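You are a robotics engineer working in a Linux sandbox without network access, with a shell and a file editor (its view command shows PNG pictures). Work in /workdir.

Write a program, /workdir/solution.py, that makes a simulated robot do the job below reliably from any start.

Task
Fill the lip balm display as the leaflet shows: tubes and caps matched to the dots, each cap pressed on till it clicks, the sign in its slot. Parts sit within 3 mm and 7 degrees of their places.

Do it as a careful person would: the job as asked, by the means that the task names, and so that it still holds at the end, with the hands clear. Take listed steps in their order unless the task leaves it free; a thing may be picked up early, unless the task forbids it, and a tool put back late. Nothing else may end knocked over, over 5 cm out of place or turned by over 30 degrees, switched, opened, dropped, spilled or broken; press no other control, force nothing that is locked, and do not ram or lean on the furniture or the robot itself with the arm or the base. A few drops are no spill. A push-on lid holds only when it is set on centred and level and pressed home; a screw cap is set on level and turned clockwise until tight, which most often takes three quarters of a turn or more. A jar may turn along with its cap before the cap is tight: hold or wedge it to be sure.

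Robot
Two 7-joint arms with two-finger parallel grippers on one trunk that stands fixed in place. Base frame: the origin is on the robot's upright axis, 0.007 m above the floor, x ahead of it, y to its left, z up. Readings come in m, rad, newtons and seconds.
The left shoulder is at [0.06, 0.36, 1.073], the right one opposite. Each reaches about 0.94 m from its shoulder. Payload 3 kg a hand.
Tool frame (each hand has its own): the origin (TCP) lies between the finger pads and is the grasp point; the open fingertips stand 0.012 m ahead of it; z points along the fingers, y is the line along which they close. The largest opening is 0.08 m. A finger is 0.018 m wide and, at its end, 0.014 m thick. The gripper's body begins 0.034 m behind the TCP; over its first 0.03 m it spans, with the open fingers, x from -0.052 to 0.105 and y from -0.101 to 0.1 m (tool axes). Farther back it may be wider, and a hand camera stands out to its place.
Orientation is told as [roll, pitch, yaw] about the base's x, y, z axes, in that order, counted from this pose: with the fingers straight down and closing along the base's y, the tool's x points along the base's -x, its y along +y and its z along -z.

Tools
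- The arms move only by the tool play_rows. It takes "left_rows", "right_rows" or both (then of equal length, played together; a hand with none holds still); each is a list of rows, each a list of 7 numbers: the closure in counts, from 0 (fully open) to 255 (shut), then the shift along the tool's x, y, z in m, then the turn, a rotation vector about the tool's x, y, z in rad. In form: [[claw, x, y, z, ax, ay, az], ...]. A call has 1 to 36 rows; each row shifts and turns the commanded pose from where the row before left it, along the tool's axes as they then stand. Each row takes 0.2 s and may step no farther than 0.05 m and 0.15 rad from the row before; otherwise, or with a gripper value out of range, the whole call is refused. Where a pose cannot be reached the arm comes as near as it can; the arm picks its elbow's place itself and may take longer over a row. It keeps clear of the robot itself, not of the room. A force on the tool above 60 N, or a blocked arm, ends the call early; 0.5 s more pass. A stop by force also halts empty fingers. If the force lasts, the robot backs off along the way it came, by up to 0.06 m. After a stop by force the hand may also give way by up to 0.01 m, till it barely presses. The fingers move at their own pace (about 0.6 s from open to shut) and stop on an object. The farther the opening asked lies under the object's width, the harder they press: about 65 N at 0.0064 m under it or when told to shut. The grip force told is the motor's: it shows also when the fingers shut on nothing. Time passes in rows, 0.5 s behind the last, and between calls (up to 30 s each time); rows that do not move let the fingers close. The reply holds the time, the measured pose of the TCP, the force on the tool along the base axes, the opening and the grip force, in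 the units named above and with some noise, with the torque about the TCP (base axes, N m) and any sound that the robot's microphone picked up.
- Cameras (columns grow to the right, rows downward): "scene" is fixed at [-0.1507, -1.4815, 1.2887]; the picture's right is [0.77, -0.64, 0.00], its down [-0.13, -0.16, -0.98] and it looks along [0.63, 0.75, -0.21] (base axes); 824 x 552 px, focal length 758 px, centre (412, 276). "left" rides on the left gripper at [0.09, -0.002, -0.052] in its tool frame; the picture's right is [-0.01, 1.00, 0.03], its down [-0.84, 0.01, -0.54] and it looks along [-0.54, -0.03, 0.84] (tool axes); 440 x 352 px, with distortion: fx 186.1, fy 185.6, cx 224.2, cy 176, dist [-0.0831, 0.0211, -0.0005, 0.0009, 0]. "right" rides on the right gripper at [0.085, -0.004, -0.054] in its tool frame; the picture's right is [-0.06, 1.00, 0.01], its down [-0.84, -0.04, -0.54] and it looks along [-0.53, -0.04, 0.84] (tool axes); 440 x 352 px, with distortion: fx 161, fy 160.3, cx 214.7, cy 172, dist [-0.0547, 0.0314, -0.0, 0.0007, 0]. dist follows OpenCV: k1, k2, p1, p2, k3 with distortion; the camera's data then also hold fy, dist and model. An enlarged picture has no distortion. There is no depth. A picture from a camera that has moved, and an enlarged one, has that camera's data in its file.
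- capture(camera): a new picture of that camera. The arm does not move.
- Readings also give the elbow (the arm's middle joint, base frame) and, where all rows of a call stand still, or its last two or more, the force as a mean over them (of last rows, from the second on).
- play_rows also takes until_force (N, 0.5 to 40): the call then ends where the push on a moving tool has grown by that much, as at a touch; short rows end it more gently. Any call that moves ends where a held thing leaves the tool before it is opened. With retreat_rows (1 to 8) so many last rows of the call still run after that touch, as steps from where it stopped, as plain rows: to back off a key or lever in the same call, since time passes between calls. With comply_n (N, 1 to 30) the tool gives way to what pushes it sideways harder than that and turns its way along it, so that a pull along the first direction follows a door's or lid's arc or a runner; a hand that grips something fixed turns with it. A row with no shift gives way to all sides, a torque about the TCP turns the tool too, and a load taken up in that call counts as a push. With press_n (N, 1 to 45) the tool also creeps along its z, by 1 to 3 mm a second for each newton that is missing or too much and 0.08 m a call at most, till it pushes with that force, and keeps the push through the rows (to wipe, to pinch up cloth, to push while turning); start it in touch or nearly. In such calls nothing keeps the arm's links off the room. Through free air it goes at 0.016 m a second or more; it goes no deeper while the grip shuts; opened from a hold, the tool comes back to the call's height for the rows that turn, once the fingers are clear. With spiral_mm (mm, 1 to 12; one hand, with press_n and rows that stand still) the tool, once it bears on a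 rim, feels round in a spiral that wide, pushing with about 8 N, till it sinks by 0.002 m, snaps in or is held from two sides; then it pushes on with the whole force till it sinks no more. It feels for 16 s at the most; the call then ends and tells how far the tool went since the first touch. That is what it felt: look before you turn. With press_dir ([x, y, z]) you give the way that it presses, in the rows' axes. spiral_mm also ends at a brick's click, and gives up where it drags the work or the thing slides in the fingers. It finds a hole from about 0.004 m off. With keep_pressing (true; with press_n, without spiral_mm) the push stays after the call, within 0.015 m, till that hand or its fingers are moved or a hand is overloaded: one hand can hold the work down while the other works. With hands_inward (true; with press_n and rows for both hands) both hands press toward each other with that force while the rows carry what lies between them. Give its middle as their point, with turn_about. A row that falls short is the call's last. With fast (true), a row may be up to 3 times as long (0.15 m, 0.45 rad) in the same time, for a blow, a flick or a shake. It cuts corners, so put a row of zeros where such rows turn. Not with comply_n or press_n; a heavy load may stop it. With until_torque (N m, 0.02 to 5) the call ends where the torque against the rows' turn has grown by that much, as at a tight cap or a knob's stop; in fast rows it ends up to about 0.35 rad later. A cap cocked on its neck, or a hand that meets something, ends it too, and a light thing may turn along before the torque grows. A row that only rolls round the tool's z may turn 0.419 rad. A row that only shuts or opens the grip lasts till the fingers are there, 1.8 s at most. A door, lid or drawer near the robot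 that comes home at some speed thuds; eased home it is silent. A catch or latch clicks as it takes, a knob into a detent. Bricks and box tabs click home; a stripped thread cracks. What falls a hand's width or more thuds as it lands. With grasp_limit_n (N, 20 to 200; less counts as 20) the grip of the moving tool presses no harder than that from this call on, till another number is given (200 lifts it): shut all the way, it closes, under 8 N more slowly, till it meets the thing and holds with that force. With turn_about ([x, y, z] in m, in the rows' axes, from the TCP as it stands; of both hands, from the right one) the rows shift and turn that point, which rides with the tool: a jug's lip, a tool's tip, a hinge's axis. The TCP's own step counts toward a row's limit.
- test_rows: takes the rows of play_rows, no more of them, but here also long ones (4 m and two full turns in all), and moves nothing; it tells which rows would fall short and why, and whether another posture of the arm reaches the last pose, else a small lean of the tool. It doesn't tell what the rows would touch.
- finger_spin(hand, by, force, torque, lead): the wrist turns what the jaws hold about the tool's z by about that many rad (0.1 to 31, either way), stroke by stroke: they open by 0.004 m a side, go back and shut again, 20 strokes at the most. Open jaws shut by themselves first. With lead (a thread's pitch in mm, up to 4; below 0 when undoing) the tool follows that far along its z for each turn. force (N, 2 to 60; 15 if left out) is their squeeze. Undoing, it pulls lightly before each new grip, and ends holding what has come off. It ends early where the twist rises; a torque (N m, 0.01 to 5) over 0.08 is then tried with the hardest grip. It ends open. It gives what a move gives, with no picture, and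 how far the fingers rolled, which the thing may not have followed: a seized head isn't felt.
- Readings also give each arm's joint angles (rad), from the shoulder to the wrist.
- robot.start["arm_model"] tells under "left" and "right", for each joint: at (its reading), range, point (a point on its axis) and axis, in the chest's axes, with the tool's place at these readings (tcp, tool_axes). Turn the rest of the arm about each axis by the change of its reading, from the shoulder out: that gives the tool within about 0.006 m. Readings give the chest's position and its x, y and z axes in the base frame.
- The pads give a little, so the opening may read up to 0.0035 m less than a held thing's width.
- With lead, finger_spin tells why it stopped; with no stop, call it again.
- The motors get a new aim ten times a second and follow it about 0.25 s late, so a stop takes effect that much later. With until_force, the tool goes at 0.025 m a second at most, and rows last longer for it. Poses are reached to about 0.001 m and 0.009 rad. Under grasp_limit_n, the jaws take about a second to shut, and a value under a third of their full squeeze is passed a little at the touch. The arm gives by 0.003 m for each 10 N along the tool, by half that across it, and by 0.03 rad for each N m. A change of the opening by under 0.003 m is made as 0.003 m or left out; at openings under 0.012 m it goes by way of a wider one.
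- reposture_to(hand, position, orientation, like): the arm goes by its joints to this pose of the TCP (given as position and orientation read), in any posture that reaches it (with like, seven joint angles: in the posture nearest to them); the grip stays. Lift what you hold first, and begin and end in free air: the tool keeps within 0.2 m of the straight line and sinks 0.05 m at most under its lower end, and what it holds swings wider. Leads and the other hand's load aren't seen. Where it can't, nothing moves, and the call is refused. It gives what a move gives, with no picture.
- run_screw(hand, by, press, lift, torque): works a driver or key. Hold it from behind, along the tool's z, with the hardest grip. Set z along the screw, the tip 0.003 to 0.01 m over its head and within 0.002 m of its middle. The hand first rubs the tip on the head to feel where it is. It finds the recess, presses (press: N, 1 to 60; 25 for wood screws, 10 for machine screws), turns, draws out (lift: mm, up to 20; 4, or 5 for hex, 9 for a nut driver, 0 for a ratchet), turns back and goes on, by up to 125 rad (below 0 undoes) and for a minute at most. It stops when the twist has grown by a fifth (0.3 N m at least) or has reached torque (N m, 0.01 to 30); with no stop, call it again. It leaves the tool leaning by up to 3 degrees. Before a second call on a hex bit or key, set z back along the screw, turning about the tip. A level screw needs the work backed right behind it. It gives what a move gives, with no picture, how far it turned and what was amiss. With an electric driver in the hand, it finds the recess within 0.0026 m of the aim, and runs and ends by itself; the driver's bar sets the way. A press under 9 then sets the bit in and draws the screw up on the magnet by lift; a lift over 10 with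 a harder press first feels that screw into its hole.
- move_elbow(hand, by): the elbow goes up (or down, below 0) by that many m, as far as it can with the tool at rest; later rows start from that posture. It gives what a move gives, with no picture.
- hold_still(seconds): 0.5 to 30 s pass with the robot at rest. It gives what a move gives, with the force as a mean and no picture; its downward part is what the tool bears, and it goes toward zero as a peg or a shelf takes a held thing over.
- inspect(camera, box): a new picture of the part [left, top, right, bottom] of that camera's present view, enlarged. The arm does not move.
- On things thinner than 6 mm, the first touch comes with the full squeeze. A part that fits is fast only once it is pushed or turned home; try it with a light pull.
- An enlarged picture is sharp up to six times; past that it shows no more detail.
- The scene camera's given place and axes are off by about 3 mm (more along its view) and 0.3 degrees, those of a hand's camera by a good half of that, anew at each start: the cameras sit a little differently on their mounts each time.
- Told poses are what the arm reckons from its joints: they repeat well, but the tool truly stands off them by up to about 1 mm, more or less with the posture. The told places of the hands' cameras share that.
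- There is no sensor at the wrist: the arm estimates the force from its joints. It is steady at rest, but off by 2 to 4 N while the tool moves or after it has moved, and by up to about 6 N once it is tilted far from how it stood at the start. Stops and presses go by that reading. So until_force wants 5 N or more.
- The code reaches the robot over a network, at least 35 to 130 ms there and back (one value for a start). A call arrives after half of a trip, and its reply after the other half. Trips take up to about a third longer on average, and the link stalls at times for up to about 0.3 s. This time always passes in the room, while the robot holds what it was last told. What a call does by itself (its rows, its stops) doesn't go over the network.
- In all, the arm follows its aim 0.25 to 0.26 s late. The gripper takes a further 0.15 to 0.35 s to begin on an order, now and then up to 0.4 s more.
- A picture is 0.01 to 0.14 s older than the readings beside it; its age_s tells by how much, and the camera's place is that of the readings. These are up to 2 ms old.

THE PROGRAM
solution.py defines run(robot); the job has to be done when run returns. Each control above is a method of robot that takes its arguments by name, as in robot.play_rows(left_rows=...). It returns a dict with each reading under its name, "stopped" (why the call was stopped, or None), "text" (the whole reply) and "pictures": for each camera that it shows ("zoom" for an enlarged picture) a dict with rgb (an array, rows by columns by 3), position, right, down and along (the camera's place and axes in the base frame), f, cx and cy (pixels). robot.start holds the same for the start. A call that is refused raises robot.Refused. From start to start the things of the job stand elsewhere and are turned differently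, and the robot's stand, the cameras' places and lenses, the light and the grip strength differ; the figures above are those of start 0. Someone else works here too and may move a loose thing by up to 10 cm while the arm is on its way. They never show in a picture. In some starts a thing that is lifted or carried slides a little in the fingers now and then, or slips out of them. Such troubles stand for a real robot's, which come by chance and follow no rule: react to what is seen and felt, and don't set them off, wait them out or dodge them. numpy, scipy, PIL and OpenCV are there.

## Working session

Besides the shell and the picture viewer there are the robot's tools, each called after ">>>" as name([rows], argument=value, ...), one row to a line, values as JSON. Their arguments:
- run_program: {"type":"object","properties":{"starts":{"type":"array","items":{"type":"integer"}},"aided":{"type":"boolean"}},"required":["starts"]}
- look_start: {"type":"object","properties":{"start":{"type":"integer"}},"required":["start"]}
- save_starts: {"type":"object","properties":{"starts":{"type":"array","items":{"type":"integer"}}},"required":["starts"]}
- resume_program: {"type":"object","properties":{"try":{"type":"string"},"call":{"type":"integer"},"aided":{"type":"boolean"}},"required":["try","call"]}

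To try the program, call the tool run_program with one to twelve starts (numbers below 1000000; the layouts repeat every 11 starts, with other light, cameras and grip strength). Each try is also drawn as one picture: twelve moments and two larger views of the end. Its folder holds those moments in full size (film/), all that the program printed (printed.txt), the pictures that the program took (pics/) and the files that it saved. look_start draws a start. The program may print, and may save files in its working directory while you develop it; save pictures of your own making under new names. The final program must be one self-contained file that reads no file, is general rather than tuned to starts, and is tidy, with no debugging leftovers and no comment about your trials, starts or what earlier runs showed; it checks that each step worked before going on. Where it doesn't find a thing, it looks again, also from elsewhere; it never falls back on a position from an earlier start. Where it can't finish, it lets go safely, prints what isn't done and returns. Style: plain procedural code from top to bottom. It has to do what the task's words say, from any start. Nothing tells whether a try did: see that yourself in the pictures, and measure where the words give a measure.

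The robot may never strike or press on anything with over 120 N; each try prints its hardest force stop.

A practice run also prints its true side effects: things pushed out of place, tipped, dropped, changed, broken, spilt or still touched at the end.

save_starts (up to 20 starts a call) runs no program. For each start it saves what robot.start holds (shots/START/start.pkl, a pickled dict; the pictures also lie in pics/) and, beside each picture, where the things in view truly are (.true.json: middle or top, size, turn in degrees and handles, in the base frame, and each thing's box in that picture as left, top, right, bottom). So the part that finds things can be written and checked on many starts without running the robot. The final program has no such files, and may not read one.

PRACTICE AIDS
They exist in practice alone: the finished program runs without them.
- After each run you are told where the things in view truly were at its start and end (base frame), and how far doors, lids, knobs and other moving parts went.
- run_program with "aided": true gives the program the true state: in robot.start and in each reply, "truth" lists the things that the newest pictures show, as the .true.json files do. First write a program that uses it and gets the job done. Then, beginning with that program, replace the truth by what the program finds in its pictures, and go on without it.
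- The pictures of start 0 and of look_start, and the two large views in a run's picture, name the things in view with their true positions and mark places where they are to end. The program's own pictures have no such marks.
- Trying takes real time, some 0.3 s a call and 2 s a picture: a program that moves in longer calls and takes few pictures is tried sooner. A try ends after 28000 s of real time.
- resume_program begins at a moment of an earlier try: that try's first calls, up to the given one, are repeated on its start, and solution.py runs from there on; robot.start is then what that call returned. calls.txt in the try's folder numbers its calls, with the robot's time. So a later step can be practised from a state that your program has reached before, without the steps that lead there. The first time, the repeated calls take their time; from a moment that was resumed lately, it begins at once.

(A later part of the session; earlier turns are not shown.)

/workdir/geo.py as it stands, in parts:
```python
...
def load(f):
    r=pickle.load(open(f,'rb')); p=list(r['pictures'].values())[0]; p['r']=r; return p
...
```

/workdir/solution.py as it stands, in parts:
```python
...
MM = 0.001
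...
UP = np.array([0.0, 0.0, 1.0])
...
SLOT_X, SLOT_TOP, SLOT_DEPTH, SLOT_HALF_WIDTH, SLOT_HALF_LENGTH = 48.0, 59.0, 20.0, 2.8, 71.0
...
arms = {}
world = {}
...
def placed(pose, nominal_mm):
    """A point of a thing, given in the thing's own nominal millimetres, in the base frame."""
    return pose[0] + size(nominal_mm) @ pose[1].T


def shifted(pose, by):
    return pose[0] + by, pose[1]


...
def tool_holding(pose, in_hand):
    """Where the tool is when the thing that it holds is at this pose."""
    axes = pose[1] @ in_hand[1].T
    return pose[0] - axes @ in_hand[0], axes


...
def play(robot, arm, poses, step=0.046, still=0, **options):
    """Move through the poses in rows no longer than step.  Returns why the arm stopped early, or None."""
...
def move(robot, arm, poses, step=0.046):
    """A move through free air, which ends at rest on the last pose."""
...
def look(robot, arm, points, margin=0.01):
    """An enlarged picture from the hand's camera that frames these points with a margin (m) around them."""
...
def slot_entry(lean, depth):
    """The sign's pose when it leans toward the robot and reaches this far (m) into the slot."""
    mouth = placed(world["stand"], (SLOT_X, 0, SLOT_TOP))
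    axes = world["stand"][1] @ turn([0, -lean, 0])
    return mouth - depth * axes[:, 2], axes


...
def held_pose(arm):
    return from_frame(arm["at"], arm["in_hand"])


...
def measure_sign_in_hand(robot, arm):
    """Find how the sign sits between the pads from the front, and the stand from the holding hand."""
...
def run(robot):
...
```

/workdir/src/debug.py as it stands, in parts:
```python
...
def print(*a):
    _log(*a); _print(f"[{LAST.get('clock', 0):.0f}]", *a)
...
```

```bash
cd /workdir && cat src/p6_steps.py
```

```text
# ---------------------------------------------------------------- picking up

def look_at(robot, arm, things, margin=0.01):
    """A picture that frames these things, given as pairs (thing, pose)."""
    return look(robot, arm, np.concatenate([placed(pose, bounds_of(thing)) for thing, pose in things]), margin)


def held_pose(arm):
    return from_frame(arm["at"], arm["in_hand"])


def follow(thing, grasp, before):
    """A grasp that was made for a thing's earlier pose, brought to where the thing is now known to be."""
    now = world["loose"][thing]
    if thing == SIGN:
        return from_frame(now, in_frame(before, grasp))
    middle = (0, 0, 0.7 * LENGTH[thing[0]])
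    return shifted(grasp, placed(now, middle) - placed(before, middle))


def approach(robot, arm, thing, grasp, width):
    """Bring the open hand down to a grasp, looking twice on the way, and correct it by what is seen."""
    park(robot, other_arm(arm))
    arm["claw"] = claw_for(width)
    travel(robot, arm, grasp)
    pose = world["loose"][thing]
    around = pose[0] + 0.03 * UP + corners((-0.08, -0.08, 0), (0.08, 0.08, 0))
    review([look(robot, arm, np.r_[around, placed(pose, bounds_of(thing))])], pose[0])
    grasp, pose = follow(thing, grasp, pose), world["loose"][thing]
    if clearance(arm, grasp, width, obstacles(pose[0], thing)) < 0.5 * MM:
        raise RuntimeError(f"there is no room for the hand at the {named(thing)}")
    move(robot, arm, [raised_to(grasp, arm["aim"][0][2] - 0.01), shifted(grasp, 0.03 * UP)], 0.03)
    view = look_at(robot, arm, [(thing, pose)], 0.015)
    seen, share = fit_resting([view], thing, pose, 0.005)
    if share > 0.4:
        world["loose"][thing] = seen
    elif thing == SIGN or presence([view], thing, pose) is not None:
        raise RuntimeError(f"the {named(thing)} is not under the hand")
    grasp = follow(thing, grasp, pose)
    play(robot, arm, [(arm["aim"][0] + (grasp[0] - arm["at"][0]) * (1, 1, 0) - 0.004 * UP, grasp[1])], still=1)
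    if lower_till_touch(robot, arm, arm["aim"][0][2] - grasp[0][2], 8) and arm["at"][0][2] > grasp[0][2] + 3 * MM:
        raise RuntimeError(f"the hand met something on its way down to the {named(thing)}")


def let_go(robot, arm, width):
    arm["held"] = None
    set_fingers(robot, arm, width)


def take(robot, arm, thing, in_hand=None):
    """Shut the fingers on the thing between them and lift it clear."""
    open_width = arm["width"]
    set_fingers(robot, arm, 0.0, grasp_limit_n=22)
    least, most = (0.15, 4) if thing == SIGN else (0.6, 1.15)
    if not least < arm["width"] / opening(thing[0], 0) < most:
        let_go(robot, arm, open_width)
        raise RuntimeError(f"the fingers did not close on the {named(thing)}")
    pose = world["loose"].pop(thing)
    if in_hand is None:
        place, axes = in_frame(arm["at"], pose)
        in_hand = place * (1, 0, 1), rotation_between(axes[:, 2], unit(axes[:, 2] * (1, 0, 1))) @ axes
    arm.update(held=thing, in_hand=in_hand, tries_left=2)
    move(robot, arm, [shifted(arm["aim"], 0.03 * (pose[1][:, 2] if is_upright(pose) else UP))], 0.006)


def pick_part(robot, candidates):
    """Pick up one of these parts.  It is bound for the mat if no one grasp serves for the whole way."""
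    plans = []
    for thing in candidates:
        cost, arm, grasp = plan_part(thing, seat_of(thing))
        plans.append((cost, arm, grasp, thing, False))
        if cost > 6:
            cost, arm, grasp = plan_part(thing, free_place(thing))
            plans.append((cost + 3 + 20 * world["relayed"].count(thing), arm, grasp, thing, True))
        if min(plan[0] for plan in plans) < 4 or thing in world["relayed"] and plans[0][0] < 12:
            break
    cost, arm, grasp, thing, relay = min(plans, key=lambda plan: plan[0])
    if cost == np.inf:
        raise RuntimeError("no grasp was found for the " + " or the ".join(named(each) for each in candidates))
    approach(robot, arm, thing, grasp, opening(thing[0], PICK_SPARE))
    take(robot, arm, thing)
    if relay:
        arm["tries_left"] = 0


def pick_sign(robot):
    cost, arm, grasp, in_hand = plan_sign()
    if cost == np.inf:
        raise RuntimeError("no grasp was found for the sign")
    approach(robot, arm, SIGN, grasp, SIGN_OPENING)
    take(robot, arm, SIGN, in_hand)


# ---------------------------------------------------------------- putting in tubes and caps

def measure_in_hand(arm, view):
    """Find how a part sits between the pads, which may have let it slide.  Returns whether it was seen."""
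    thing, hidden = arm["held"], hidden_test(arm["held"])
    before = from_frame(view["tool"], arm["in_hand"])
    _, y, z = view["tool"][1].T
    axis, pads = before[1][:, 2], view["tool"][0] + PAD_MIDDLE * MM * z

    def adjusted(pose, numbers):
        return shifted(turned_about(pose, pads, numbers[3] * y), numbers[:3] @ [np.cross(y, axis), y, axis])

    results = []
    for swing, slide in product((0, -8, 8, -20, 20), (0, -3, -7, -12, 5, -20)):
        start = shifted(turned_about(before, pads, swing * DEG * y), slide * MM * axis)
        numbers, share, _ = fit_outline([view], lambda n, _: outline_of(thing, adjusted(start, n), view, start),
                                        (0.6 * MM, 0.5 * MM, 2 * MM, 0.08 if swing else 0.004), 0.003, hidden)
        results.append((share - 0.25 * (swing != 0), adjusted(start, numbers)))
        if max(each[0] for each in results) > 0.75:
            break
    share, pose = max(results, key=lambda each: each[0])
    if share > 0.3:
        arm["in_hand"] = in_frame(view["tool"], pose)
    return share > 0.3


def straight_over(arm, point):
    """The tool's pose that brings the held part upright with its lower end at this point."""
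    axes = arm["aim"][1]
    axis = axes @ arm["in_hand"][1][:, 2]
    if angle_between(axis, UP) > 1.2 * DEG:
        axes = rotation_between(axis, UP) @ axes
    return point - axes @ arm["in_hand"][0], axes


def carry_over(robot, arm, goal):
    """Carry the held part to above an upright pose, with the hand turned so that it has room there."""
    thing = arm["held"]
    spots = obstacles(goal[0], thing, ("tube", thing[1]))
    _, tool = best_holding(arm, goal, arm["in_hand"], opening(thing[0], RELEASE_SPARE), spots)
    if tool is None:
        raise RuntimeError(f"the {named(thing)} cannot be put in place as it is held")
    park(robot, other_arm(arm))
    travel(robot, arm, tool)


def check_stand(view):
    """Measure the stand anew.  Returns whether it is still where the hand was sent for it."""
    gone = follow_stand([view])
    if gone is None:
        raise RuntimeError("the stand is not seen")
    return gone < 0.008


def measure_standing(view, thing):
    """The pose of a tube or a cap in the display, where it may lean a little."""
    start = shifted(seat_of(thing), (thing[0] == "cap") * size(CAP_PROUD) * UP)
    pose, share = fit_pose([view], thing, start, (0.6 * MM, 0.6 * MM, 2 * MM), (0.02, 0.02, 0), 0.005)
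    if share > 0.35 and is_in_place(thing, pose):
        return pose
    if world["missed"].count(thing) < 2:
        world["missed"].append(thing)
        world["done"].discard(thing)
        raise RuntimeError(f"the {named(thing)} is not seen in its place")
    return start


def mouth_of(thing, view=None):
    """Where a part's lower end goes in: the hole's mouth for a tube, the top of its tube for a cap."""
    tube = "tube", thing[1]
    if thing == tube:
        return placed(world["stand"], HOLES[thing[1]])
    return placed(measure_standing(view, tube) if view else seat_of(tube), (0, 0, TUBE_LENGTH))


def line_up(robot, arm):
    """Hold the part just over its hole or tube, correcting by sight.  Returns that mouth's place."""
    thing, tube = arm["held"], ("tube", arm["held"][1])
    for _ in range(3):
        move(robot, arm, [straight_over(arm, mouth_of(thing) + 0.008 * UP)], 0.03)
        view = look_at(robot, arm, [(STAND, world["stand"]), (thing, held_pose(arm))], 0.0)
        if not check_stand(view):
            raise RuntimeError("the stand has moved")
        if thing != tube:
            view = look_at(robot, arm, [(thing, held_pose(arm)), (tube, seat_of(tube))], 0.004)
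        if not measure_in_hand(arm, view):
            raise RuntimeError(f"the {named(thing)} is not seen in the hand")
        mouth = mouth_of(thing, view)
        off = mouth - held_pose(arm)[0]
        if angle_between(held_pose(arm)[1][:, 2], UP) < 2.5 * DEG and -0.012 < off[2] < -0.004:
            break
    for _ in range(2):
        off = mouth - held_pose(arm)[0]
        if np.linalg.norm(off[:2]) > 0.2 * MM:
            play(robot, arm, [shifted(arm["aim"], off * (1, 1, 0) - 1.6 * MM * UP)], still=2)
    return mouth


def push_in(robot, arm, mouth, depth):
    """Lower the held part till it touches.  Returns whether it went in below the mouth by about this depth."""
    for force in (6, 10):
        lower_till_touch(robot, arm, held_pose(arm)[0][2] - mouth[2] + depth + 4 * MM, force)
        reached = mouth[2] - held_pose(arm)[0][2]
        if reached < 2 * MM or reached > depth - 2.5 * MM:
            break
    return reached > depth - 5 * MM


def feel_in(robot, arm):
    """Search for the opening in a small spiral under a light push."""
    play(robot, arm, [], still=3, press_n=9, spiral_mm=3, press_dir=(-UP @ arm["aim"][1]).tolist())
    arm["aim"] = arm["at"][0], arm["aim"][1]


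def fit_part(robot, arm):
    """Put the held tube into its hole, or the held cap on its tube, and let go."""
    thing = arm["held"]
    for _ in range(3):
        carry_over(robot, arm, seat_of(thing))
        view = look_at(robot, arm, [(STAND, world["stand"]), (thing, held_pose(arm))])
        measure_in_hand(arm, view)
        if check_stand(view):
            break
    review([view], seat_of(thing)[0])
    depth = size(HOLE_DEPTH if thing[0] == "tube" else TUBE_LENGTH - TUBE_BODY - CAP_PROUD)
    for attempt in range(4):
        mouth, clicks = line_up(robot, arm), world["clicks"]
        if push_in(robot, arm, mouth, depth):
            break
        if attempt:
            feel_in(robot, arm)
            if push_in(robot, arm, mouth, depth):
                break
        rise(robot, arm, max(mouth[2] - held_pose(arm)[0][2], 0) + 0.01)
    else:
        raise RuntimeError(f"the {named(thing)} would not go in")
    let_go(robot, arm, opening(thing[0], RELEASE_SPARE))
    world["done"].add(thing)
    if world["clicks"] > clicks:
        world["clicked"].add(thing)
    rise(robot, arm, 0.035)
    if is_finished(thing):
        confirm_seated(robot, arm, thing)


def confirm_seated(robot, arm, thing):
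    """Look whether a tube or cap is down in its place.  Returns its pose."""
    return measure_standing(look_at(robot, arm, [(thing, seat_of(thing))], 0.018), thing)


def press_cap(robot, cap):
    """Press a cap down with the shut fingertips, harder in stages, till it clicks."""
    _, arm, tool = plan_press(cap)
    if tool is None:
        raise RuntimeError(f"the {named(cap)} cannot be reached for pressing")
    park(robot, other_arm(arm))
    above = shifted(tool, 0.03 * UP)
    shift, turning = in_frame(arm["aim"], above)
    if np.linalg.norm(shift) > 0.03 or Rotation.from_matrix(turning).magnitude() > 0.3:
        travel(robot, arm, tool)
    move(robot, arm, [above], 0.03)
    top = (0, 0, CAP_LENGTH)
    tool = shifted(tool, placed(confirm_seated(robot, arm, cap), top) - placed(seat_of(cap), top))
    arm["claw"], clicks = 255, world["clicks"]
    move(robot, arm, [above, above, shifted(tool, 0.004 * UP)], 0.01)
    if not lower_till_touch(robot, arm, 0.018, 6):
        raise RuntimeError(f"the fingertips missed the {named(cap)}")
    start, down = arm["aim"], (-UP @ arm["aim"][1]).tolist()
    for force in (13, 21, 29, 37, 45, 45, None):
        if world["clicks"] > clicks:
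            break
        # The arm bends under the load, which would carry the fingertips aside.
        steady = shifted(arm["aim"], (start[0] - arm["at"][0]) * (1, 1, 0))
        if force is None:
            play(robot, arm, [shifted(steady, -0.006 * UP)], 0.001, still=2)
        elif play(robot, arm, [steady], still=2, press_n=force, press_dir=down):
            break
    eased = shifted(start, 0.8 * MM * max(arm["force"][2], 0) * UP)
    play(robot, arm, [eased, shifted(eased, 0.03 * UP)], 0.012, still=2)
    if world["clicks"] == clicks:
        raise RuntimeError(f"the {named(cap)} did not click")
    world["clicked"].add(cap)


def set_down(robot, arm):
    """Stand the held part upright on a free place of the mat and let go."""
    thing = arm["held"]
    goal = free_place(thing)
    carry_over(robot, arm, goal)
    measure_in_hand(arm, look_at(robot, arm, [(thing, held_pose(arm)), (thing, goal)], 0.03))
    move(robot, arm, [straight_over(arm, goal[0] + 0.009 * UP)], 0.03)
    measure_in_hand(arm, look_at(robot, arm, [(thing, held_pose(arm))], 0.015))
    move(robot, arm, [straight_over(arm, goal[0] + 0.005 * UP)])
    for force in (5, 8):
        lower_till_touch(robot, arm, held_pose(arm)[0][2] - goal[0][2] + 0.005, force)
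        if held_pose(arm)[0][2] < goal[0][2] + 2 * MM:
            break
    world["loose"][thing] = np.r_[held_pose(arm)[0][:2], world["mat"]], np.eye(3)
    world["relayed"].append(thing)
    let_go(robot, arm, opening(thing[0], PICK_SPARE))
    rise(robot, arm, 0.035)


# ---------------------------------------------------------------- putting in the sign

def watch_slot(robot, watcher):
    """Put the free hand's camera in front of the stand."""
    place = world["stand"][0] + (-0.21, watcher["side"] * 0.11, 0.17)
    toward = seat_of(SIGN)[0] - place
    watcher["claw"] = 0
    travel(robot, watcher, (place, tool_axes(np.arctan2(toward[1], toward[0]), 0.25)))


def view_of_sign(robot, arm, pose):
    """A picture of the sign and the stand.  Its camera is shifted to agree with the stand's known pose."""
    view = look_at(robot, arm, [(STAND, world["stand"]), (SIGN, pose)], 0.008)
    seen, share = fit_pose([view], STAND, world["stand"], 0.003, (0, 0, 0.01), 0.004)
    if share < 0.5:
        raise RuntimeError("the stand is not seen")
    view["eye"] = view["eye"] + seat_of(SIGN)[0] - placed(seen, (SLOT_X, 0, SLOT_TOP - SLOT_DEPTH))
    return view


def measure_sign_in_hand(robot, arm):
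    """Find how the sign sits between the pads from the front, and the stand from the holding hand."""
    if not check_stand(look_at(robot, arm, [(STAND, world["stand"])])):
        return False
    before = held_pose(arm)
    view = view_of_sign(robot, other_arm(arm), before)
    x, y, z = before[1].T

    def adjusted(numbers):
        return shifted(turned_about(before, arm["at"][0], numbers[2] * x), numbers[0] * y + numbers[1] * z)

    numbers, share, _ = fit_outline([view], lambda n, _: sign_outline(adjusted(n), view, True),
                                    (0.006, 0.006, 0.1), 0.012, hidden_test(SIGN))
    if share < 0.4:
        raise RuntimeError("the sign is not seen in the hand")
    arm["in_hand"] = in_frame(arm["at"], adjusted(numbers))
    return True


def insert_sign(robot, arm):
    """Lower the held sign into its slot, leaning if the arm cannot reach otherwise, and let go."""
    for _ in range(3):
        cost, lean = best_lean(arm, arm["in_hand"])
        if cost == np.inf:
            raise RuntimeError("the slot is out of reach")
        park(robot, other_arm(arm))
        travel(robot, arm, tool_holding(slot_entry(lean, 0), arm["in_hand"]))
        watch_slot(robot, other_arm(arm))
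        if measure_sign_in_hand(robot, arm):
            break
    depth = size(SLOT_DEPTH) if lean < 4 * DEG else size(2 * SLOT_HALF_WIDTH - SIGN_THICKNESS - 0.6) / np.tan(lean)
    for aside in (0, 0, 1.2, -1.2, 2.4, -2.4):
        move(robot, arm, [tool_holding(slot_entry(lean, -0.008), arm["in_hand"])], 0.02)
        if not measure_sign_in_hand(robot, arm):
            raise RuntimeError("the stand has moved")
        entry = shifted(slot_entry(lean, 0), aside * MM * world["stand"][1][:, 1])
        move(robot, arm, [tool_holding(shifted(entry, 0.005 * entry[1][:, 2]), arm["in_hand"])])
        play(robot, arm, [shifted(arm["aim"], entry[0] + 0.003 * entry[1][:, 2] - held_pose(arm)[0])], still=2)
        way = -(0.003 + depth + 0.004 * (lean < 4 * DEG)) * entry[1][:, 2]
        play(robot, arm, [shifted(arm["aim"], way)], 0.004, until_force=6)
        reached = (entry[0] - held_pose(arm)[0]) @ entry[1][:, 2]
        if reached > min(depth - 3 * MM, 0.012):
            break
        move(robot, arm, [shifted(arm["aim"], (max(reached, 0) + 0.008) * entry[1][:, 2])], 0.01)
    else:
        raise RuntimeError("the sign would not go into its slot")
    world["loose"][SIGN] = held_pose(arm)
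    let_go(robot, arm, SIGN_OPENING)
    move(robot, arm, [shifted(arm["aim"], 0.035 * entry[1][:, 2])], 0.01)


def confirm_sign(robot):
    """Look whether the sign stands right in its slot.  If not it stays a loose thing, to be taken again."""
    views = [view_of_sign(robot, arm, world["loose"][SIGN]) for arm in arms.values()]
    fits = [fit_pose(views, SIGN, start, (0.003, 0.002, 0.008), (0.03, 0.15, 0.02), 0.008)
            for start in (world["loose"][SIGN], seat_of(SIGN))]
    pose, share = max(fits, key=lambda each: each[1])
    if share < 0.4:
        raise RuntimeError("the sign is not seen in its slot")
    world["loose"][SIGN] = pose
    if is_in_place(SIGN, pose):
        del world["loose"][SIGN]
        world["done"].add(SIGN)


# ---------------------------------------------------------------- the job

def is_finished(thing):
    return thing in world["done"] and (thing[0] != "cap" or thing in world["clicked"])


def unfinished():
    """What is still to do in each of the leaflet's steps, leaving out the steps that are complete."""
    steps = [[thing for thing in step if not is_finished(thing)] for step in LEAFLET_STEPS]
    return [step for step in steps if step]


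def work_on(robot, things):
    """Take one of these things a stage further toward its place."""
    holder = next((arm for arm in arms.values() if arm["held"]), None)
    unpressed = [thing for thing in things if thing in world["done"]]
    found = [thing for thing in things if thing in world["loose"]]
    if holder and holder["held"] == SIGN:
        insert_sign(robot, holder)
        confirm_sign(robot)
    elif holder and holder["held"] in things and holder["tries_left"]:
        holder["tries_left"] -= 1
        fit_part(robot, holder)
    elif holder:
        set_down(robot, holder)
    elif unpressed:
        press_cap(robot, unpressed[0])
    elif found == [SIGN]:
        pick_sign(robot)
    elif found:
        pick_part(robot, sorted(found, key=lambda thing: thing not in world["relayed"]))
    else:
        raise RuntimeError("not found: " + ", ".join(named(thing) for thing in things))


def draw_back(robot):
    """Lift both hands and take them back from the work."""
    for arm in sorted(arms.values(), key=lambda each: each["at"][0][0]):
        try:
            park(robot, arm)
        except (RuntimeError, robot.Refused) as trouble:
            print("Trouble while drawing back:", trouble)


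def run(robot):
    # The mat's height and the kit's scale begin as rough guesses, which the first survey replaces.
    world.update(mat=0.75, scale=1.0, stand=None, far=0.0, clicks=0,
                 loose={}, done=set(), clicked=set(), relayed=[], missed=[])
    start_arms(robot)
    surveyed, fewest_left, stages, troubles = False, np.inf, 0, 0
    while stages < 24 and troubles < 7:
        try:
            if not surveyed:
                for arm in arms.values():
                    if not arm["camera_shift"].any() and not arm["held"]:
                        calibrate_camera(robot, arm)
                survey(robot)
                surveyed = True
            if not unfinished():
                break
            work_on(robot, unfinished()[0])
        except (RuntimeError, robot.Refused) as trouble:
            print("Trouble:", trouble)
            surveyed, troubles = False, troubles + 1
            draw_back(robot)
        stages += 1
        if sum(map(len, unfinished())) < fewest_left:
            fewest_left, stages, troubles = sum(map(len, unfinished())), 0, 0
    for arm in arms.values():
        if arm["held"] and arm["held"] != SIGN:
            try:
                set_down(robot, arm)
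            except (RuntimeError, robot.Refused) as trouble:
                print("Trouble while setting down:", trouble)
    draw_back(robot)
    missing = [named(thing) for step in unfinished() for thing in step]
    print("Not done: " + ", ".join(missing) if missing else "The display is filled.")
```

```bash
cd /workdir && cat src/debug.py build.sh ed.py snap.py lg.sh; ls runs | tail -20
```

```text
# ================================================================ DEBUG (not part of the final program)
import pickle, time, traceback, copy
np.set_printoptions(precision=2, suppress=True, linewidth=200)
SNAPS, TRUTHS, LAST = [], [], {}
LOG = open('log.txt', 'w')
_print = print
def _log(*a): _print(f"[{LAST.get('clock', 0):.0f}]", *a, file=LOG, flush=True)
def print(*a):
    _log(*a); _print(f"[{LAST.get('clock', 0):.0f}]", *a)
_note = note
def note(reply):
    LAST['clock'] = reply['clock']
    if 'truth' in reply: LAST['truth'] = reply['truth']
    first = reply['text'].split('\n')
    odd = [l for l in first if any(k in l.lower() for k in ('snap', 'click', 'thud', 'sound', 'short', 'left the', 'leaves', 'crack', 'heard'))]
    if odd: _log('   REPLY', [l[:200] for l in odd])
    elif reply['stopped'] and 'force on the tool changed' not in reply['stopped']: _log('   STOP', reply['stopped'])
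    _note(reply)
_look = look
def look(robot, arm, points, margin=0.01):
    v = _look(robot, arm, points, margin)
    SNAPS.append(copy.deepcopy(({k: x for k, x in world.items() if k != 'views'}, arms, arm['name'], traceback.extract_stack()[-3].name + '>' + traceback.extract_stack()[-2].name, LAST.get('clock'))))
    TRUTHS.append(LAST.get('truth'))
    return v
def _wrap(name, show):
    f = globals()[name]
    def g(*a, **k):
        r = f(*a, **k)
        try:
            s = show(r, *a, **k)
            if s: _log(name, f'#{len(SNAPS) - 1}', s)
        except Exception as e: _log(name, 'show failed', repr(e))
        return r
    globals()[name] = g
def _survey_errors():
    T = LAST.get('all', {})
    out = []
    for th, p in world['loose'].items():
        c = placed(p, (0, 0, LENGTH[th[0]] / 2))
        ts = [np.array(t['centre']) for t in T.values() if th[0] in t['name']]
        if ts:
            e = min(np.linalg.norm(c - t) for t in ts)
            if e > 0.003: out.append((th, round(float(e) * 1e3, 1)))
    return out
def _tool(arm, pose):
    if pose is None: return 'None'
    z = pose[1][:, 2]
    return f"{arm['name']} p={pose[0] * 1e3} spin={np.degrees(sum(wrist_turn(arm, pose))):.0f} tilt={np.degrees(angle_between(z, -UP)):.0f} stretch={stretch(arm, pose[0], z):.3f}"
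def _inhand(arm):
    p, R = arm['in_hand']; return f"in_hand={p * 1e3} ang={np.degrees(np.arctan2(R[0, 2], -R[2, 2])):.1f}"
_wrap('calibrate_camera', lambda r, robot, arm: f"{arm['name']} {arm['camera_shift'] * 1e3}")
_survey = survey
def survey(robot):
    LAST['all'] = {}
    _survey(robot)
_wrap('survey', lambda r, robot: f"mat={world['mat']:.4f} k={world['scale']:.4f} stand={world['stand'][0] * 1e3} {np.degrees(yaw_of(world['stand'][1])):.1f} loose={len(world['loose'])} lying={[t for t, p in world['loose'].items() if not is_upright(p)]} errors={_survey_errors()}")
_wrap('plan_part', lambda r, thing, goal: f"{thing} cost={r[0]:.1f} {_tool(r[1], r[2])}")
_wrap('plan_press', lambda r, cap: f"{cap} cost={r[0]:.1f} {_tool(r[1], r[2])}")
_wrap('plan_sign', lambda r: f"cost={r[0]:.1f} {_tool(r[1], r[2])} {r[3][0] * 1e3} lean={np.degrees(best_lean(r[1], r[3])[1]):.0f}")
_wrap('take', lambda r, robot, arm, thing, in_hand=None: f"{thing} w={arm['width'] * 1e3:.1f} {_inhand(arm)}")
def _err(thing, pose):
    T = LAST.get('truth')
    if not T: return ''
    T = T['things'] if isinstance(T, dict) else T
    c = placed(pose, (0, 0, LENGTH[thing[0]] / 2))
    T = [t for t in T if thing[0] in t['name']]
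    if not T: return ' no truth'
    t = min(T, key=lambda t: np.linalg.norm(c - t['centre']))
    return f" err={(c - t['centre']) * 1e3} true tilt={t.get('tilt')} mine={np.degrees(angle_between(pose[1][:, 2], UP)):.1f}"
_wrap('measure_in_hand', lambda r, arm, view: f'{r} ' + _inhand(arm) + _err(arm['held'], held_pose(arm)))
_wrap('measure_sign_in_hand', lambda r, robot, arm: f"{r} {_inhand(arm)}" + _err(SIGN, held_pose(arm)))
_wrap('line_up', lambda r, robot, arm: f"off={(held_pose(arm)[0] - r) * 1e3} vs seat={(r - mouth_of(arm['held'])) * 1e3} {_tool(arm, arm['at'])}")
_wrap('push_in', lambda r, robot, arm, mouth, depth: f"{r} off={(held_pose(arm)[0] - mouth) / world['scale'] * 1e3} F={arm['force']}")
_wrap('find_things', lambda r, views, last: f'{r:.2f} views={len(views)}')
_wrap('set_down', lambda r, robot, arm: f"{world['loose'][world['relayed'][-1]][0] * 1e3}")
_wrap('insert_sign', lambda r, robot, arm: f"{(world['loose'][SIGN][0] - seat_of(SIGN)[0]) @ world['stand'][1] * 1e3} F={arm['force']}")
_wrap('feel_in', lambda r, robot, arm: 'spiral')
_wrap('confirm_seated', lambda r, robot, arm, thing: f"{thing} {(r[0] - seat_of(thing)[0]) * 1e3} {np.degrees(r[1][:2, 2])}")
_wrap('press_cap', lambda r, robot, cap: f"{cap} ok")
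_wrap('confirm_sign', lambda r, robot: 'done' if SIGN in world['done'] else f"not right {(world['loose'][SIGN][0] - seat_of(SIGN)[0]) * 1e3} {np.degrees(world['loose'][SIGN][1][:2, 2])}")
_play = play
def play(robot, arm, poses, step=0.046, still=0, **options):
    r = _play(robot, arm, poses, step, still, **options)
    if 'press_n' in options: _log('   press', options['press_n'], arm['force'], arm['at'][0] * 1e3)
    return r
_run = run
class _Robot:
    def __init__(self, robot): self.robot = robot
    def __getattr__(self, name): return getattr(self.robot, name)
    def inspect(self, **k):
        r = self.robot.inspect(**k)
        LAST['truth'] = T = r.get('truth')
        if T:
            for t in (T['things'] if isinstance(T, dict) else T): LAST.setdefault('all', {})[t['name'], tuple(t['centre'])] = t
        return r
def run(robot):
    t = time.time()
    try: _run(_Robot(robot))
    finally:
        pickle.dump(SNAPS, open('snaps.pkl', 'wb')); pickle.dump(TRUTHS, open('truths.pkl', 'wb')); _log('real', round(time.time() - t), 'cpu', round(time.process_time()), 'pictures', len(SNAPS))
#!/bin/bash
cd /workdir
cat src/p[0-9]*.py > core.py
cp core.py solution.py
if [ -n "$1" ]; then cat src/$1.py >> solution.py; fi
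python3 -m py_compile solution.py
def sub(f,a,b,n=1):
    f='src/'+f if not f.startswith('src/') else f
    import glob
    f=glob.glob(f+'*')[0]
    s=open(f).read(); assert s.count(a)>=1,(f,a); open(f,'w').write(s.replace(a,b) if n==0 else s.replace(a,b,n))
def func(f,name,new):
    """replace top-level function `name` by the text new"""
    import glob,re
    f=glob.glob('src/'+f+'*')[0]; s=open(f).read()
    a=s.index(f'\ndef {name}(')+1
    m=re.search(r'\n\n\n(?=def |# ---)',s[a:]); b=a+m.start() if m else len(s)-1
    new=new.strip('\n')
    if not new: open(f,'w').write(s[:a]+s[b+3:]); return
    open(f,'w').write(s[:a]+new+s[b:])
"""load(run, i): restore world/arms at picture i of a debug run and return its view."""
import pickle,glob,json,copy,numpy as np,cv2,core as C
from off import draw,grid
np.set_printoptions(precision=2,suppress=True,linewidth=190)
_c={}
def run(r):
    d=(glob.glob(f'runs/{r}') or glob.glob(f'runs/{r}*'))[0]
    if d not in _c: _c[d]=pickle.load(open(d+'/snaps.pkl','rb')),sorted(glob.glob(d+'/pics/*_zoom.png'),key=lambda f:int(f.split('/')[-1].split('_')[0]))
    return _c[d]
def load(r,i):
    S,F=run(r); w,a,name,caller,clock=copy.deepcopy(S[i])
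    C.world.clear();C.world.update(w);C.arms.clear();C.arms.update(a)
    p=json.load(open(F[i][:-4]+'.json')); p['rgb']=cv2.imread(F[i])[:,:,::-1].copy()
    return C.make_view(C.arms[name],p)
def callers(r): return [(i,s[2],s[3]) for i,s in enumerate(run(r)[0])]
#!/bin/bash
# lg.sh run from to : log lines between robot times
awk -v a=${2:-0} -v b=${3:-99999} '{t=substr($1,2,length($1)-2)+0; if(t>=a&&t<=b) print}' runs/$1/log.txt | grep -v "   press" | cut -c1-${W:-175}
006_start10
006_start12
006_start16
006_start2
006_start3
006_start4
006_start5
006_start6
006_start7
006_start8
006_start9
007_start1
008_start1
009_start1
010_start0
010_start1
010_start3
010_start6
011_start1
011_start6
```

```bash
cd /workdir && W=220 ./lg.sh 011_start1; echo; W=220 ./lg.sh 011_start6; ls runs/011_start1; cat runs/011_start1/calls.txt | cut -c1-220 | sed -n 40,110p
```

```text
[4] calibrate_camera #1 left [ 0.09  0.92 -3.17]
[6] calibrate_camera #2 right [-1.48  0.85 -0.54]
[16] find_things #14 0.72 views=12
[16] survey #14 mat=0.7595 k=0.9423 stand=[785.88 -40.53 758.37] -8.0 loose=15 lying=[] errors=[(('sign', 'stripe'), 3.8)]
[16] plan_sign #14 cost=5.4 right p=[ 866.61 -329.89  835.62] spin=89 tilt=26 stretch=0.667 [-18.97   0.    89.02] lean=0
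[45] take #16 ('sign', 'stripe') w=2.2 in_hand=[-18.97   0.    89.02] ang=-20.0
[51] measure_sign_in_hand #18 True in_hand=[-20.36  -0.    89.72] ang=-19.8 err=[0.08 0.34 0.61] true tilt=1 mine=0.4
[53] measure_sign_in_hand #20 True in_hand=[-19.15  -0.    89.45] ang=-19.7 err=[ 0.1  -0.55  0.05] true tilt=1 mine=0.5
[60] measure_sign_in_hand #22 True in_hand=[-18.61  -0.    88.92] ang=-19.9 err=[-0.27 -1.28 -0.27] true tilt=0 mine=0.3
[66] measure_sign_in_hand #24 True in_hand=[-17.7   0.   88.5] ang=-20.1 err=[-0.14 -0.88 -0.96] true tilt=0 mine=0.1
[72] measure_sign_in_hand #26 True in_hand=[-17.15   0.    88.16] ang=-20.3 err=[ 0.2  -1.46 -0.52] true tilt=0 mine=0.2
[79] measure_sign_in_hand #28 True in_hand=[-16.89   0.    87.98] ang=-20.4 err=[-0.23 -1.49 -0.25] true tilt=0 mine=0.3
[85] measure_sign_in_hand #30 True in_hand=[-17.01  -0.    87.86] ang=-20.3 err=[ 0.6  -1.06 -0.73] true tilt=1 mine=0.4
[90] Trouble: the sign would not go into its slot
[109] find_things #42 0.70 views=12
[109] survey #42 mat=0.7595 k=0.9423 stand=[786.37 -40.65 758.46] -7.9 loose=14 lying=[] errors=[]
[124] measure_sign_in_hand #44 True in_hand=[-17.78  -0.    87.36] ang=-20.7 err=[ 0.64 -0.04  0.18] true tilt=0 mine=0.4
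[127] measure_sign_in_hand #46 True in_hand=[-16.81  -0.    87.54] ang=-20.5 err=[ 0.49 -1.25 -0.5 ] true tilt=0 mine=0.3
[135] insert_sign #46 [-0.24  0.01  2.15] F=[-0.7  1.8  0.3]
[135] confirm_sign #48 done
[143] The display is filled.
[143] real 176 cpu 15 pictures 49

[2] calibrate_camera #0 left [-0.65 -0.92  0.86]
[5] calibrate_camera #1 right [-2.45 -0.31  2.69]
[14] find_things #13 0.68 views=12
[14] survey #13 mat=0.7387 k=0.9656 stand=[783.89 104.27 739.07] -13.1 loose=15 lying=[] errors=[]
[14] plan_sign #13 cost=15.1 right p=[ 889.23 -162.66  816.21] spin=99 tilt=36 stretch=0.704 [-3.91  0.   93.19] lean=3
[43] take #15 ('sign', 'stripe') w=2.4 in_hand=[-3.91  0.   93.19] ang=-30.0
[49] measure_sign_in_hand #17 True in_hand=[-2.34 -0.   93.88] ang=-32.2 err=[ 0.14  0.03 -3.06] true tilt=3 mine=3.9
[51] measure_sign_in_hand #19 True in_hand=[-4.65 -0.   91.27] ang=-28.7 err=[ 0.25 -0.91  0.19] true tilt=5 mine=4.7
[59] insert_sign #19 [0.74 0.6  2.21] F=[ 0.9  1.7 -1.8]
[59] confirm_sign #21 done
[66] The display is filled.
[66] real 65 cpu 11 pictures 22
calls.txt
film
film.png
log.txt
pics
printed.txt
snaps.pkl
solution.py
truths.pkl
40 53.4 s inspect
41 53.5 s inspect
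42 54.8 s play_rows
43 56.0 s play_rows
44 57.3 s play_rows
45 58.5 s play_rows
46 59.7 s play_rows
47 59.8 s inspect
48 59.9 s inspect
49 61.2 s play_rows
50 62.4 s play_rows
51 63.7 s play_rows
52 64.9 s play_rows
53 66.0 s play_rows
54 66.1 s inspect
55 66.3 s inspect
56 67.6 s play_rows
57 68.7 s play_rows
58 70.1 s play_rows
59 71.2 s play_rows
60 72.4 s play_rows
61 72.5 s inspect
62 72.7 s inspect
63 74.0 s play_rows
64 75.2 s play_rows
65 76.5 s play_rows
66 77.7 s play_rows
67 78.9 s play_rows
68 79.0 s inspect
69 79.2 s inspect
70 80.4 s play_rows
71 81.6 s play_rows
72 83.0 s play_rows
73 84.1 s play_rows
74 85.3 s play_rows
75 85.4 s inspect
76 85.6 s inspect
77 86.8 s play_rows
78 88.0 s play_rows
79 89.2 s play_rows
80 90.4 s play_rows
81 93.5 s play_rows
82 98.1 s play_rows
83 100.9 s play_rows
84 101.0 s inspect
85 101.0 s inspect
86 101.2 s inspect
87 104.0 s play_rows
88 104.0 s inspect
89 104.3 s inspect
90 104.4 s inspect
91 106.6 s play_rows
92 106.7 s inspect
93 106.8 s inspect
94 106.9 s inspect
95 109.1 s play_rows
96 109.2 s inspect
97 109.3 s inspect
98 109.4 s inspect
99 116.9 s play_rows
100 121.1 s play_rows
101 124.1 s play_rows
102 124.2 s inspect
103 124.5 s inspect
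104 126.8 s play_rows
105 126.9 s inspect
106 127.0 s inspect
107 128.3 s play_rows
108 129.5 s play_rows
109 131.7 s play_rows
110 133.3 s play_rows
```

```bash
cd /workdir && cat > t_tmp.py <<'E'
import pickle,numpy as np
np.set_printoptions(precision=2,suppress=True,linewidth=200)
for r in ('011_start1','011_start6'):
    T=pickle.load(open(f'runs/{r}/truths.pkl','rb')); S=pickle.load(open(f'runs/{r}/snaps.pkl','rb'))
    for i,t in enumerate(T):
        if i<15 or not t: continue
        t=t['things'] if isinstance(t,dict) else t
        sg=[x for x in t if 'sign' in x['name'] and 'holder' not in x['name']]; st=[x for x in t if 'stand' in x['name'] or 'display' in x['name']]
        if i==17 or i==18: print(sg,st)
        if sg and st and 'sign' in S[i][3]:
            a=np.radians(st[0].get('turn',0)); 
            import core as C
            R=S[i][0]['stand'][1]
            print(i,S[i][3],(np.array(sg[0]['centre'])-st[0]['centre'])@R*1e3, sg[0].get('turn'), st[0].get('turn'), sg[0].get('tilt'))
E
python3 t_tmp.py
```

```text
15 pick_sign>approach [ 117.73 -226.81   14.  ] None None 0
[{'name': 'header sign', 'centre': [0.83, -0.046, 0.965], 'size': [0.132, 0.002, 0.083], 'yaw': 82.0, 'tilt': 1, 'foot_top_z': [0.923, 1.008]}] [{'name': 'lip balm display stand', 'centre': [0.787, -0.039, 0.786], 'size': [0.17, 0.113, 0.056], 'yaw': -98.0, 'tilt': 0, 'foot_top_z': [0.758, 0.814]}]
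17 measure_sign_in_hand>look_at [ 43.56  -0.94 179.  ] None None 1
[{'name': 'header sign', 'centre': [0.83, -0.046, 0.965], 'size': [0.132, 0.002, 0.083], 'yaw': 82.0, 'tilt': 1, 'foot_top_z': [0.923, 1.008]}] [{'name': 'lip balm display stand', 'centre': [0.787, -0.039, 0.786], 'size': [0.17, 0.113, 0.056], 'yaw': -98.0, 'tilt': 0, 'foot_top_z': [0.758, 0.814]}]
18 view_of_sign>look_at [ 43.56  -0.89 179.  ] None None 1
19 measure_sign_in_hand>look_at [46.67 -1.46 78.  ] None None 1
20 view_of_sign>look_at [46.67 -1.44 78.  ] None None 1
21 measure_sign_in_hand>look_at [46.53 -0.45 78.  ] None None 0
22 view_of_sign>look_at [46.53 -0.46 78.  ] None None 0
23 measure_sign_in_hand>look_at [46.53 -0.46 78.  ] None None 0
24 view_of_sign>look_at [46.53 -0.45 78.  ] None None 0
25 measure_sign_in_hand>look_at [46.53 -0.45 78.  ] None None 0
26 view_of_sign>look_at [46.53 -0.46 78.  ] None None 0
27 measure_sign_in_hand>look_at [46.53 -0.46 77.  ] None None 0
28 view_of_sign>look_at [46.53 -0.45 77.  ] None None 0
29 measure_sign_in_hand>look_at [45.4  0.4 78. ] None None 1
30 view_of_sign>look_at [45.4  0.4 78. ] None None 1
43 measure_sign_in_hand>look_at [ 43.55  -1.   178.  ] None None 0
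44 view_of_sign>look_at [ 43.56  -0.9  178.  ] None None 0
45 measure_sign_in_hand>look_at [46.53 -0.47 77.  ] None None 0
46 view_of_sign>look_at [46.53 -0.48 77.  ] None None 0
47 view_of_sign>look_at [45.4   0.37 53.  ] None None 1
48 view_of_sign>look_at [45.4   0.37 53.  ] None None 1
16 measure_sign_in_hand>look_at [ 42.2   -0.48 180.  ] None None 3
[{'name': 'header sign', 'centre': [0.827, 0.095, 0.947], 'size': [0.135, 0.002, 0.085], 'yaw': 77.0, 'tilt': 3, 'foot_top_z': [0.903, 0.991]}] [{'name': 'lip balm display stand', 'centre': [0.786, 0.105, 0.767], 'size': [0.174, 0.116, 0.057], 'yaw': -103.0, 'tilt': 0, 'foot_top_z': [0.739, 0.796]}]
17 view_of_sign>look_at [ 42.2   -0.46 180.  ] None None 3
[{'name': 'header sign', 'centre': [0.828, 0.093, 0.849], 'size': [0.135, 0.002, 0.085], 'yaw': 77.0, 'tilt': 5, 'foot_top_z': [0.802, 0.895]}] [{'name': 'lip balm display stand', 'centre': [0.786, 0.105, 0.767], 'size': [0.174, 0.116, 0.057], 'yaw': -103.0, 'tilt': 0, 'foot_top_z': [0.739, 0.796]}]
18 measure_sign_in_hand>look_at [43.63 -2.18 82.  ] None None 5
19 view_of_sign>look_at [43.63 -2.15 82.  ] None None 5
20 view_of_sign>look_at [44.15  0.02 54.  ] None None 4
21 view_of_sign>look_at [44.15  0.02 54.  ] None None 4
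```

```bash
cd /workdir && ./build.sh && cat > mkresume.py <<'E'
"""mkresume.py run snap body.py : solution = core + debug + state of snapshot + body (defines go(robot))"""
import sys,pickle,base64,glob,subprocess
subprocess.run(['./build.sh','debug'])
S=pickle.load(open(f'runs/{sys.argv[1]}/snaps.pkl','rb'))[int(sys.argv[2])]
open('solution.py','a').write(f'''
import base64
_STATE = pickle.loads(base64.b64decode({base64.b64encode(pickle.dumps(S[:2]))!r}))
'''+open(sys.argv[3]).read()+'''
def _run(robot):
    world.update(_STATE[0]); arms.update(_STATE[1]); world['views'] = []
    go(robot)
''')
E
cat > b1.py <<'E'
def go(robot):
    arm = arms['right']; w = arms['left']
    measure_sign_in_hand(robot, arm)
    X, Y = world['stand'][1][:, 0], world['stand'][1][:, 1]
    first = True
    for dx, dy in ((0, 0), (-1.2, 0), (-2.4, 0), (1.2, 0), (-1.2, -1.2), (-1.2, 1.2), (0, -1.2), (0,-2.4), (0, 1.2)):
        entry = shifted(slot_entry(0, 0), dy * MM * Y + dx * MM * X)
        move(robot, arm, [tool_holding(shifted(entry, 0.006 * entry[1][:, 2]), arm["in_hand"])])
        play(robot, arm, [shifted(arm["aim"], entry[0] + 0.003 * entry[1][:, 2] - held_pose(arm)[0])], still=2)
        f0 = arm['force']
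        r = play(robot, arm, [shifted(arm["aim"], -0.012 * UP)], 0.004, until_force=6)
        print(dx, dy, r, (held_pose(arm)[0] - slot_entry(0, 0)[0]) @ world['stand'][1] * 1e3, f0, arm['force'])
        if first:
            for s in (-1, 1):
                look(robot, w, placed(world['stand'], (SLOT_X, s * 68, SLOT_TOP)), 0.012)
            look(robot, arm, placed(world['stand'], (SLOT_X, 0, SLOT_TOP)), 0.07)
        first = False
        move(robot, arm, [shifted(arm['aim'], 0.014 * UP)], 0.01)
        measure_sign_in_hand(robot, arm)
E
python3 mkresume.py 011_start1 20 b1.py
```

```text
(no output)
```

>>> resume_program(try="011_start1", call=41, aided=true)

```text
start 1: the program ran to its end; ended at 104 s after 59 calls; force stops 0; side effects: wj balm header is still touched; picture: runs/012_start1/film.png
truly, at the start (base frame, m): lip balm display stand middle [0.787, -0.039, 0.786], turned -98.0 degrees; open lip balm tube middle [0.794, 0.172, 0.789], turned 98.0 degrees; open lip balm tube middle [0.839, 0.158, 0.789], turned -33.0 degrees; open lip balm tube middle [0.757, 0.129, 0.789], turned 79.0 degrees; open lip balm tube middle [0.818, 0.133, 0.789], turned 124.0 degrees; open lip balm tube middle [0.829, 0.277, 0.789], turned -45.0 degrees; open lip balm tube middle [0.846, 0.187, 0.789], turned 54.0 degrees; open lip balm tube middle [0.782, 0.236, 0.789], turned -155.0 degrees; header sign middle [0.872, -0.28, 0.8], turned 86.0 degrees; lip balm cap middle [0.733, -0.292, 0.768], turned -12.0 degrees; lip balm cap middle [0.793, -0.263, 0.768], turned 147.0 degrees; lip balm cap middle [0.815, -0.284, 0.768], turned -39.0 degrees; lip balm cap middle [0.801, -0.331, 0.768], turned -44.0 degrees; lip balm cap middle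 [0.812, -0.215, 0.768], turned 47.0 degrees; lip balm cap middle [0.741, -0.205, 0.768], turned -52.0 degrees; lip balm cap middle [0.751, -0.338, 0.768], turned 105.0 degrees
truly, at the end (base frame, m): lip balm display stand middle [0.787, -0.039, 0.786], turned -98.0 degrees; open lip balm tube middle [0.794, 0.172, 0.789], turned 98.0 degrees; open lip balm tube middle [0.839, 0.158, 0.789], turned -33.0 degrees; open lip balm tube middle [0.757, 0.129, 0.789], turned 79.0 degrees; open lip balm tube middle [0.818, 0.133, 0.789], turned 124.0 degrees; open lip balm tube middle [0.829, 0.277, 0.789], turned -45.0 degrees; open lip balm tube middle [0.846, 0.187, 0.789], turned 54.0 degrees; open lip balm tube middle [0.782, 0.236, 0.789], turned -155.0 degrees; header sign middle [0.833, -0.044, 0.868], turned 82.0 degrees; lip balm cap middle [0.733, -0.292, 0.768], turned -12.0 degrees; lip balm cap middle [0.793, -0.263, 0.768], turned 147.0 degrees; lip balm cap middle [0.816, -0.284, 0.768], turned -39.0 degrees; lip balm cap middle [0.801, -0.331, 0.768], turned -44.0 degrees; lip balm cap middle [0.812, -0.215, 0.768], turned 47.0 degrees; lip balm cap middle [0.742, -0.205, 0.768], turned -52.0 degrees; lip balm cap middle [0.751, -0.338, 0.768], turned 105.0 degrees
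[58] 0 0 None [-0.57 -0.49 -9.79] [0.  1.6 0.5] [-2.2  0.9  1.4]
[63] -1.2 0 None [-1.45 -0.34 -8.91] [-0.7  0.4  0.3] [-1.1  0.7  0.9]
[69] -2.4 0 None [-1.81 -0.25 -8.88] [-0.5  0.6 -0.4] [1.1 1.1 0.8]
[74] 1.2 0 stopped in row 4 (right hand): the force on the tool changed by as much as was asked; the commanded pose now lies on the row's line, as far along as the tool got [1.86 0.07 0.23] [-1.   1.8  1.5] [-0.8  2.2  2. ]
[80] -1.2 -1.2 stopped in row 4 (right hand): the force on the tool changed by as much as was asked; the commanded pose now lies on the row's line, as far along as the tool got [-0.98 -1.47 -0.06] [-0.9  1.7  1.3] [-0.9  1.6  2. ]
[85] -1.2 1.2 None [-0.59  1.44 -8.65] [0.4 1.6 1.7] [ 0.2 -1.3  2.2]
[91] 0 -1.2 stopped in row 4 (right hand): the force on the tool changed by as much as was asked; the commanded pose now lies on the row's line, as far along as the tool got [-0.57 -1.21 -0.04] [-0.8  1.1  1.3] [-1.   0.6  2.1]
[96] 0 -2.4 stopped in row 4 (right hand): the force on the tool changed by as much as was asked; the commanded pose now lies on the row's line, as far along as the tool got [-0.03 -1.7   0.18] [-1.   2.  -0.1] [-1.2  1.9  0.1]
[102] 0 1.2 stopped in row 4 (right hand): the force on the tool changed by as much as was asked; the commanded pose now lies on the row's line, as far along as the tool got [-0.36  2.43 -1.09] [-0.5  1.5  0.3] [-0.9  1.8  0.5]
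```

```bash
cd /workdir && ls runs/012_start1/pics | head -30; python3 - <<'E'
import cv2,glob,numpy as np
F=sorted(glob.glob('runs/012_start1/pics/*_zoom.png'),key=lambda f:int(f.split('/')[-1].split('_')[0]))
I=[cv2.imread(f) for f in F[1:5]]
print([i.shape for i in I])
I=[cv2.resize(i,(700,560)) for i in I]
cv2.imwrite('v/a.png',np.vstack([np.hstack(I[:2]),np.hstack(I[2:])]))
E
```

```text
050_zoom.json
050_zoom.png
051_zoom.json
051_zoom.png
052_zoom.json
052_zoom.png
057_zoom.json
057_zoom.png
058_zoom.json
058_zoom.png
059_zoom.json
059_zoom.png
061_zoom.json
061_zoom.png
062_zoom.json
062_zoom.png
068_zoom.json
068_zoom.png
069_zoom.json
069_zoom.png
075_zoom.json
075_zoom.png
076_zoom.json
076_zoom.png
082_zoom.json
082_zoom.png
083_zoom.json
083_zoom.png
089_zoom.json
089_zoom.png
[(351, 440, 3), (351, 440, 3), (351, 440, 3), (351, 440, 3)]
```

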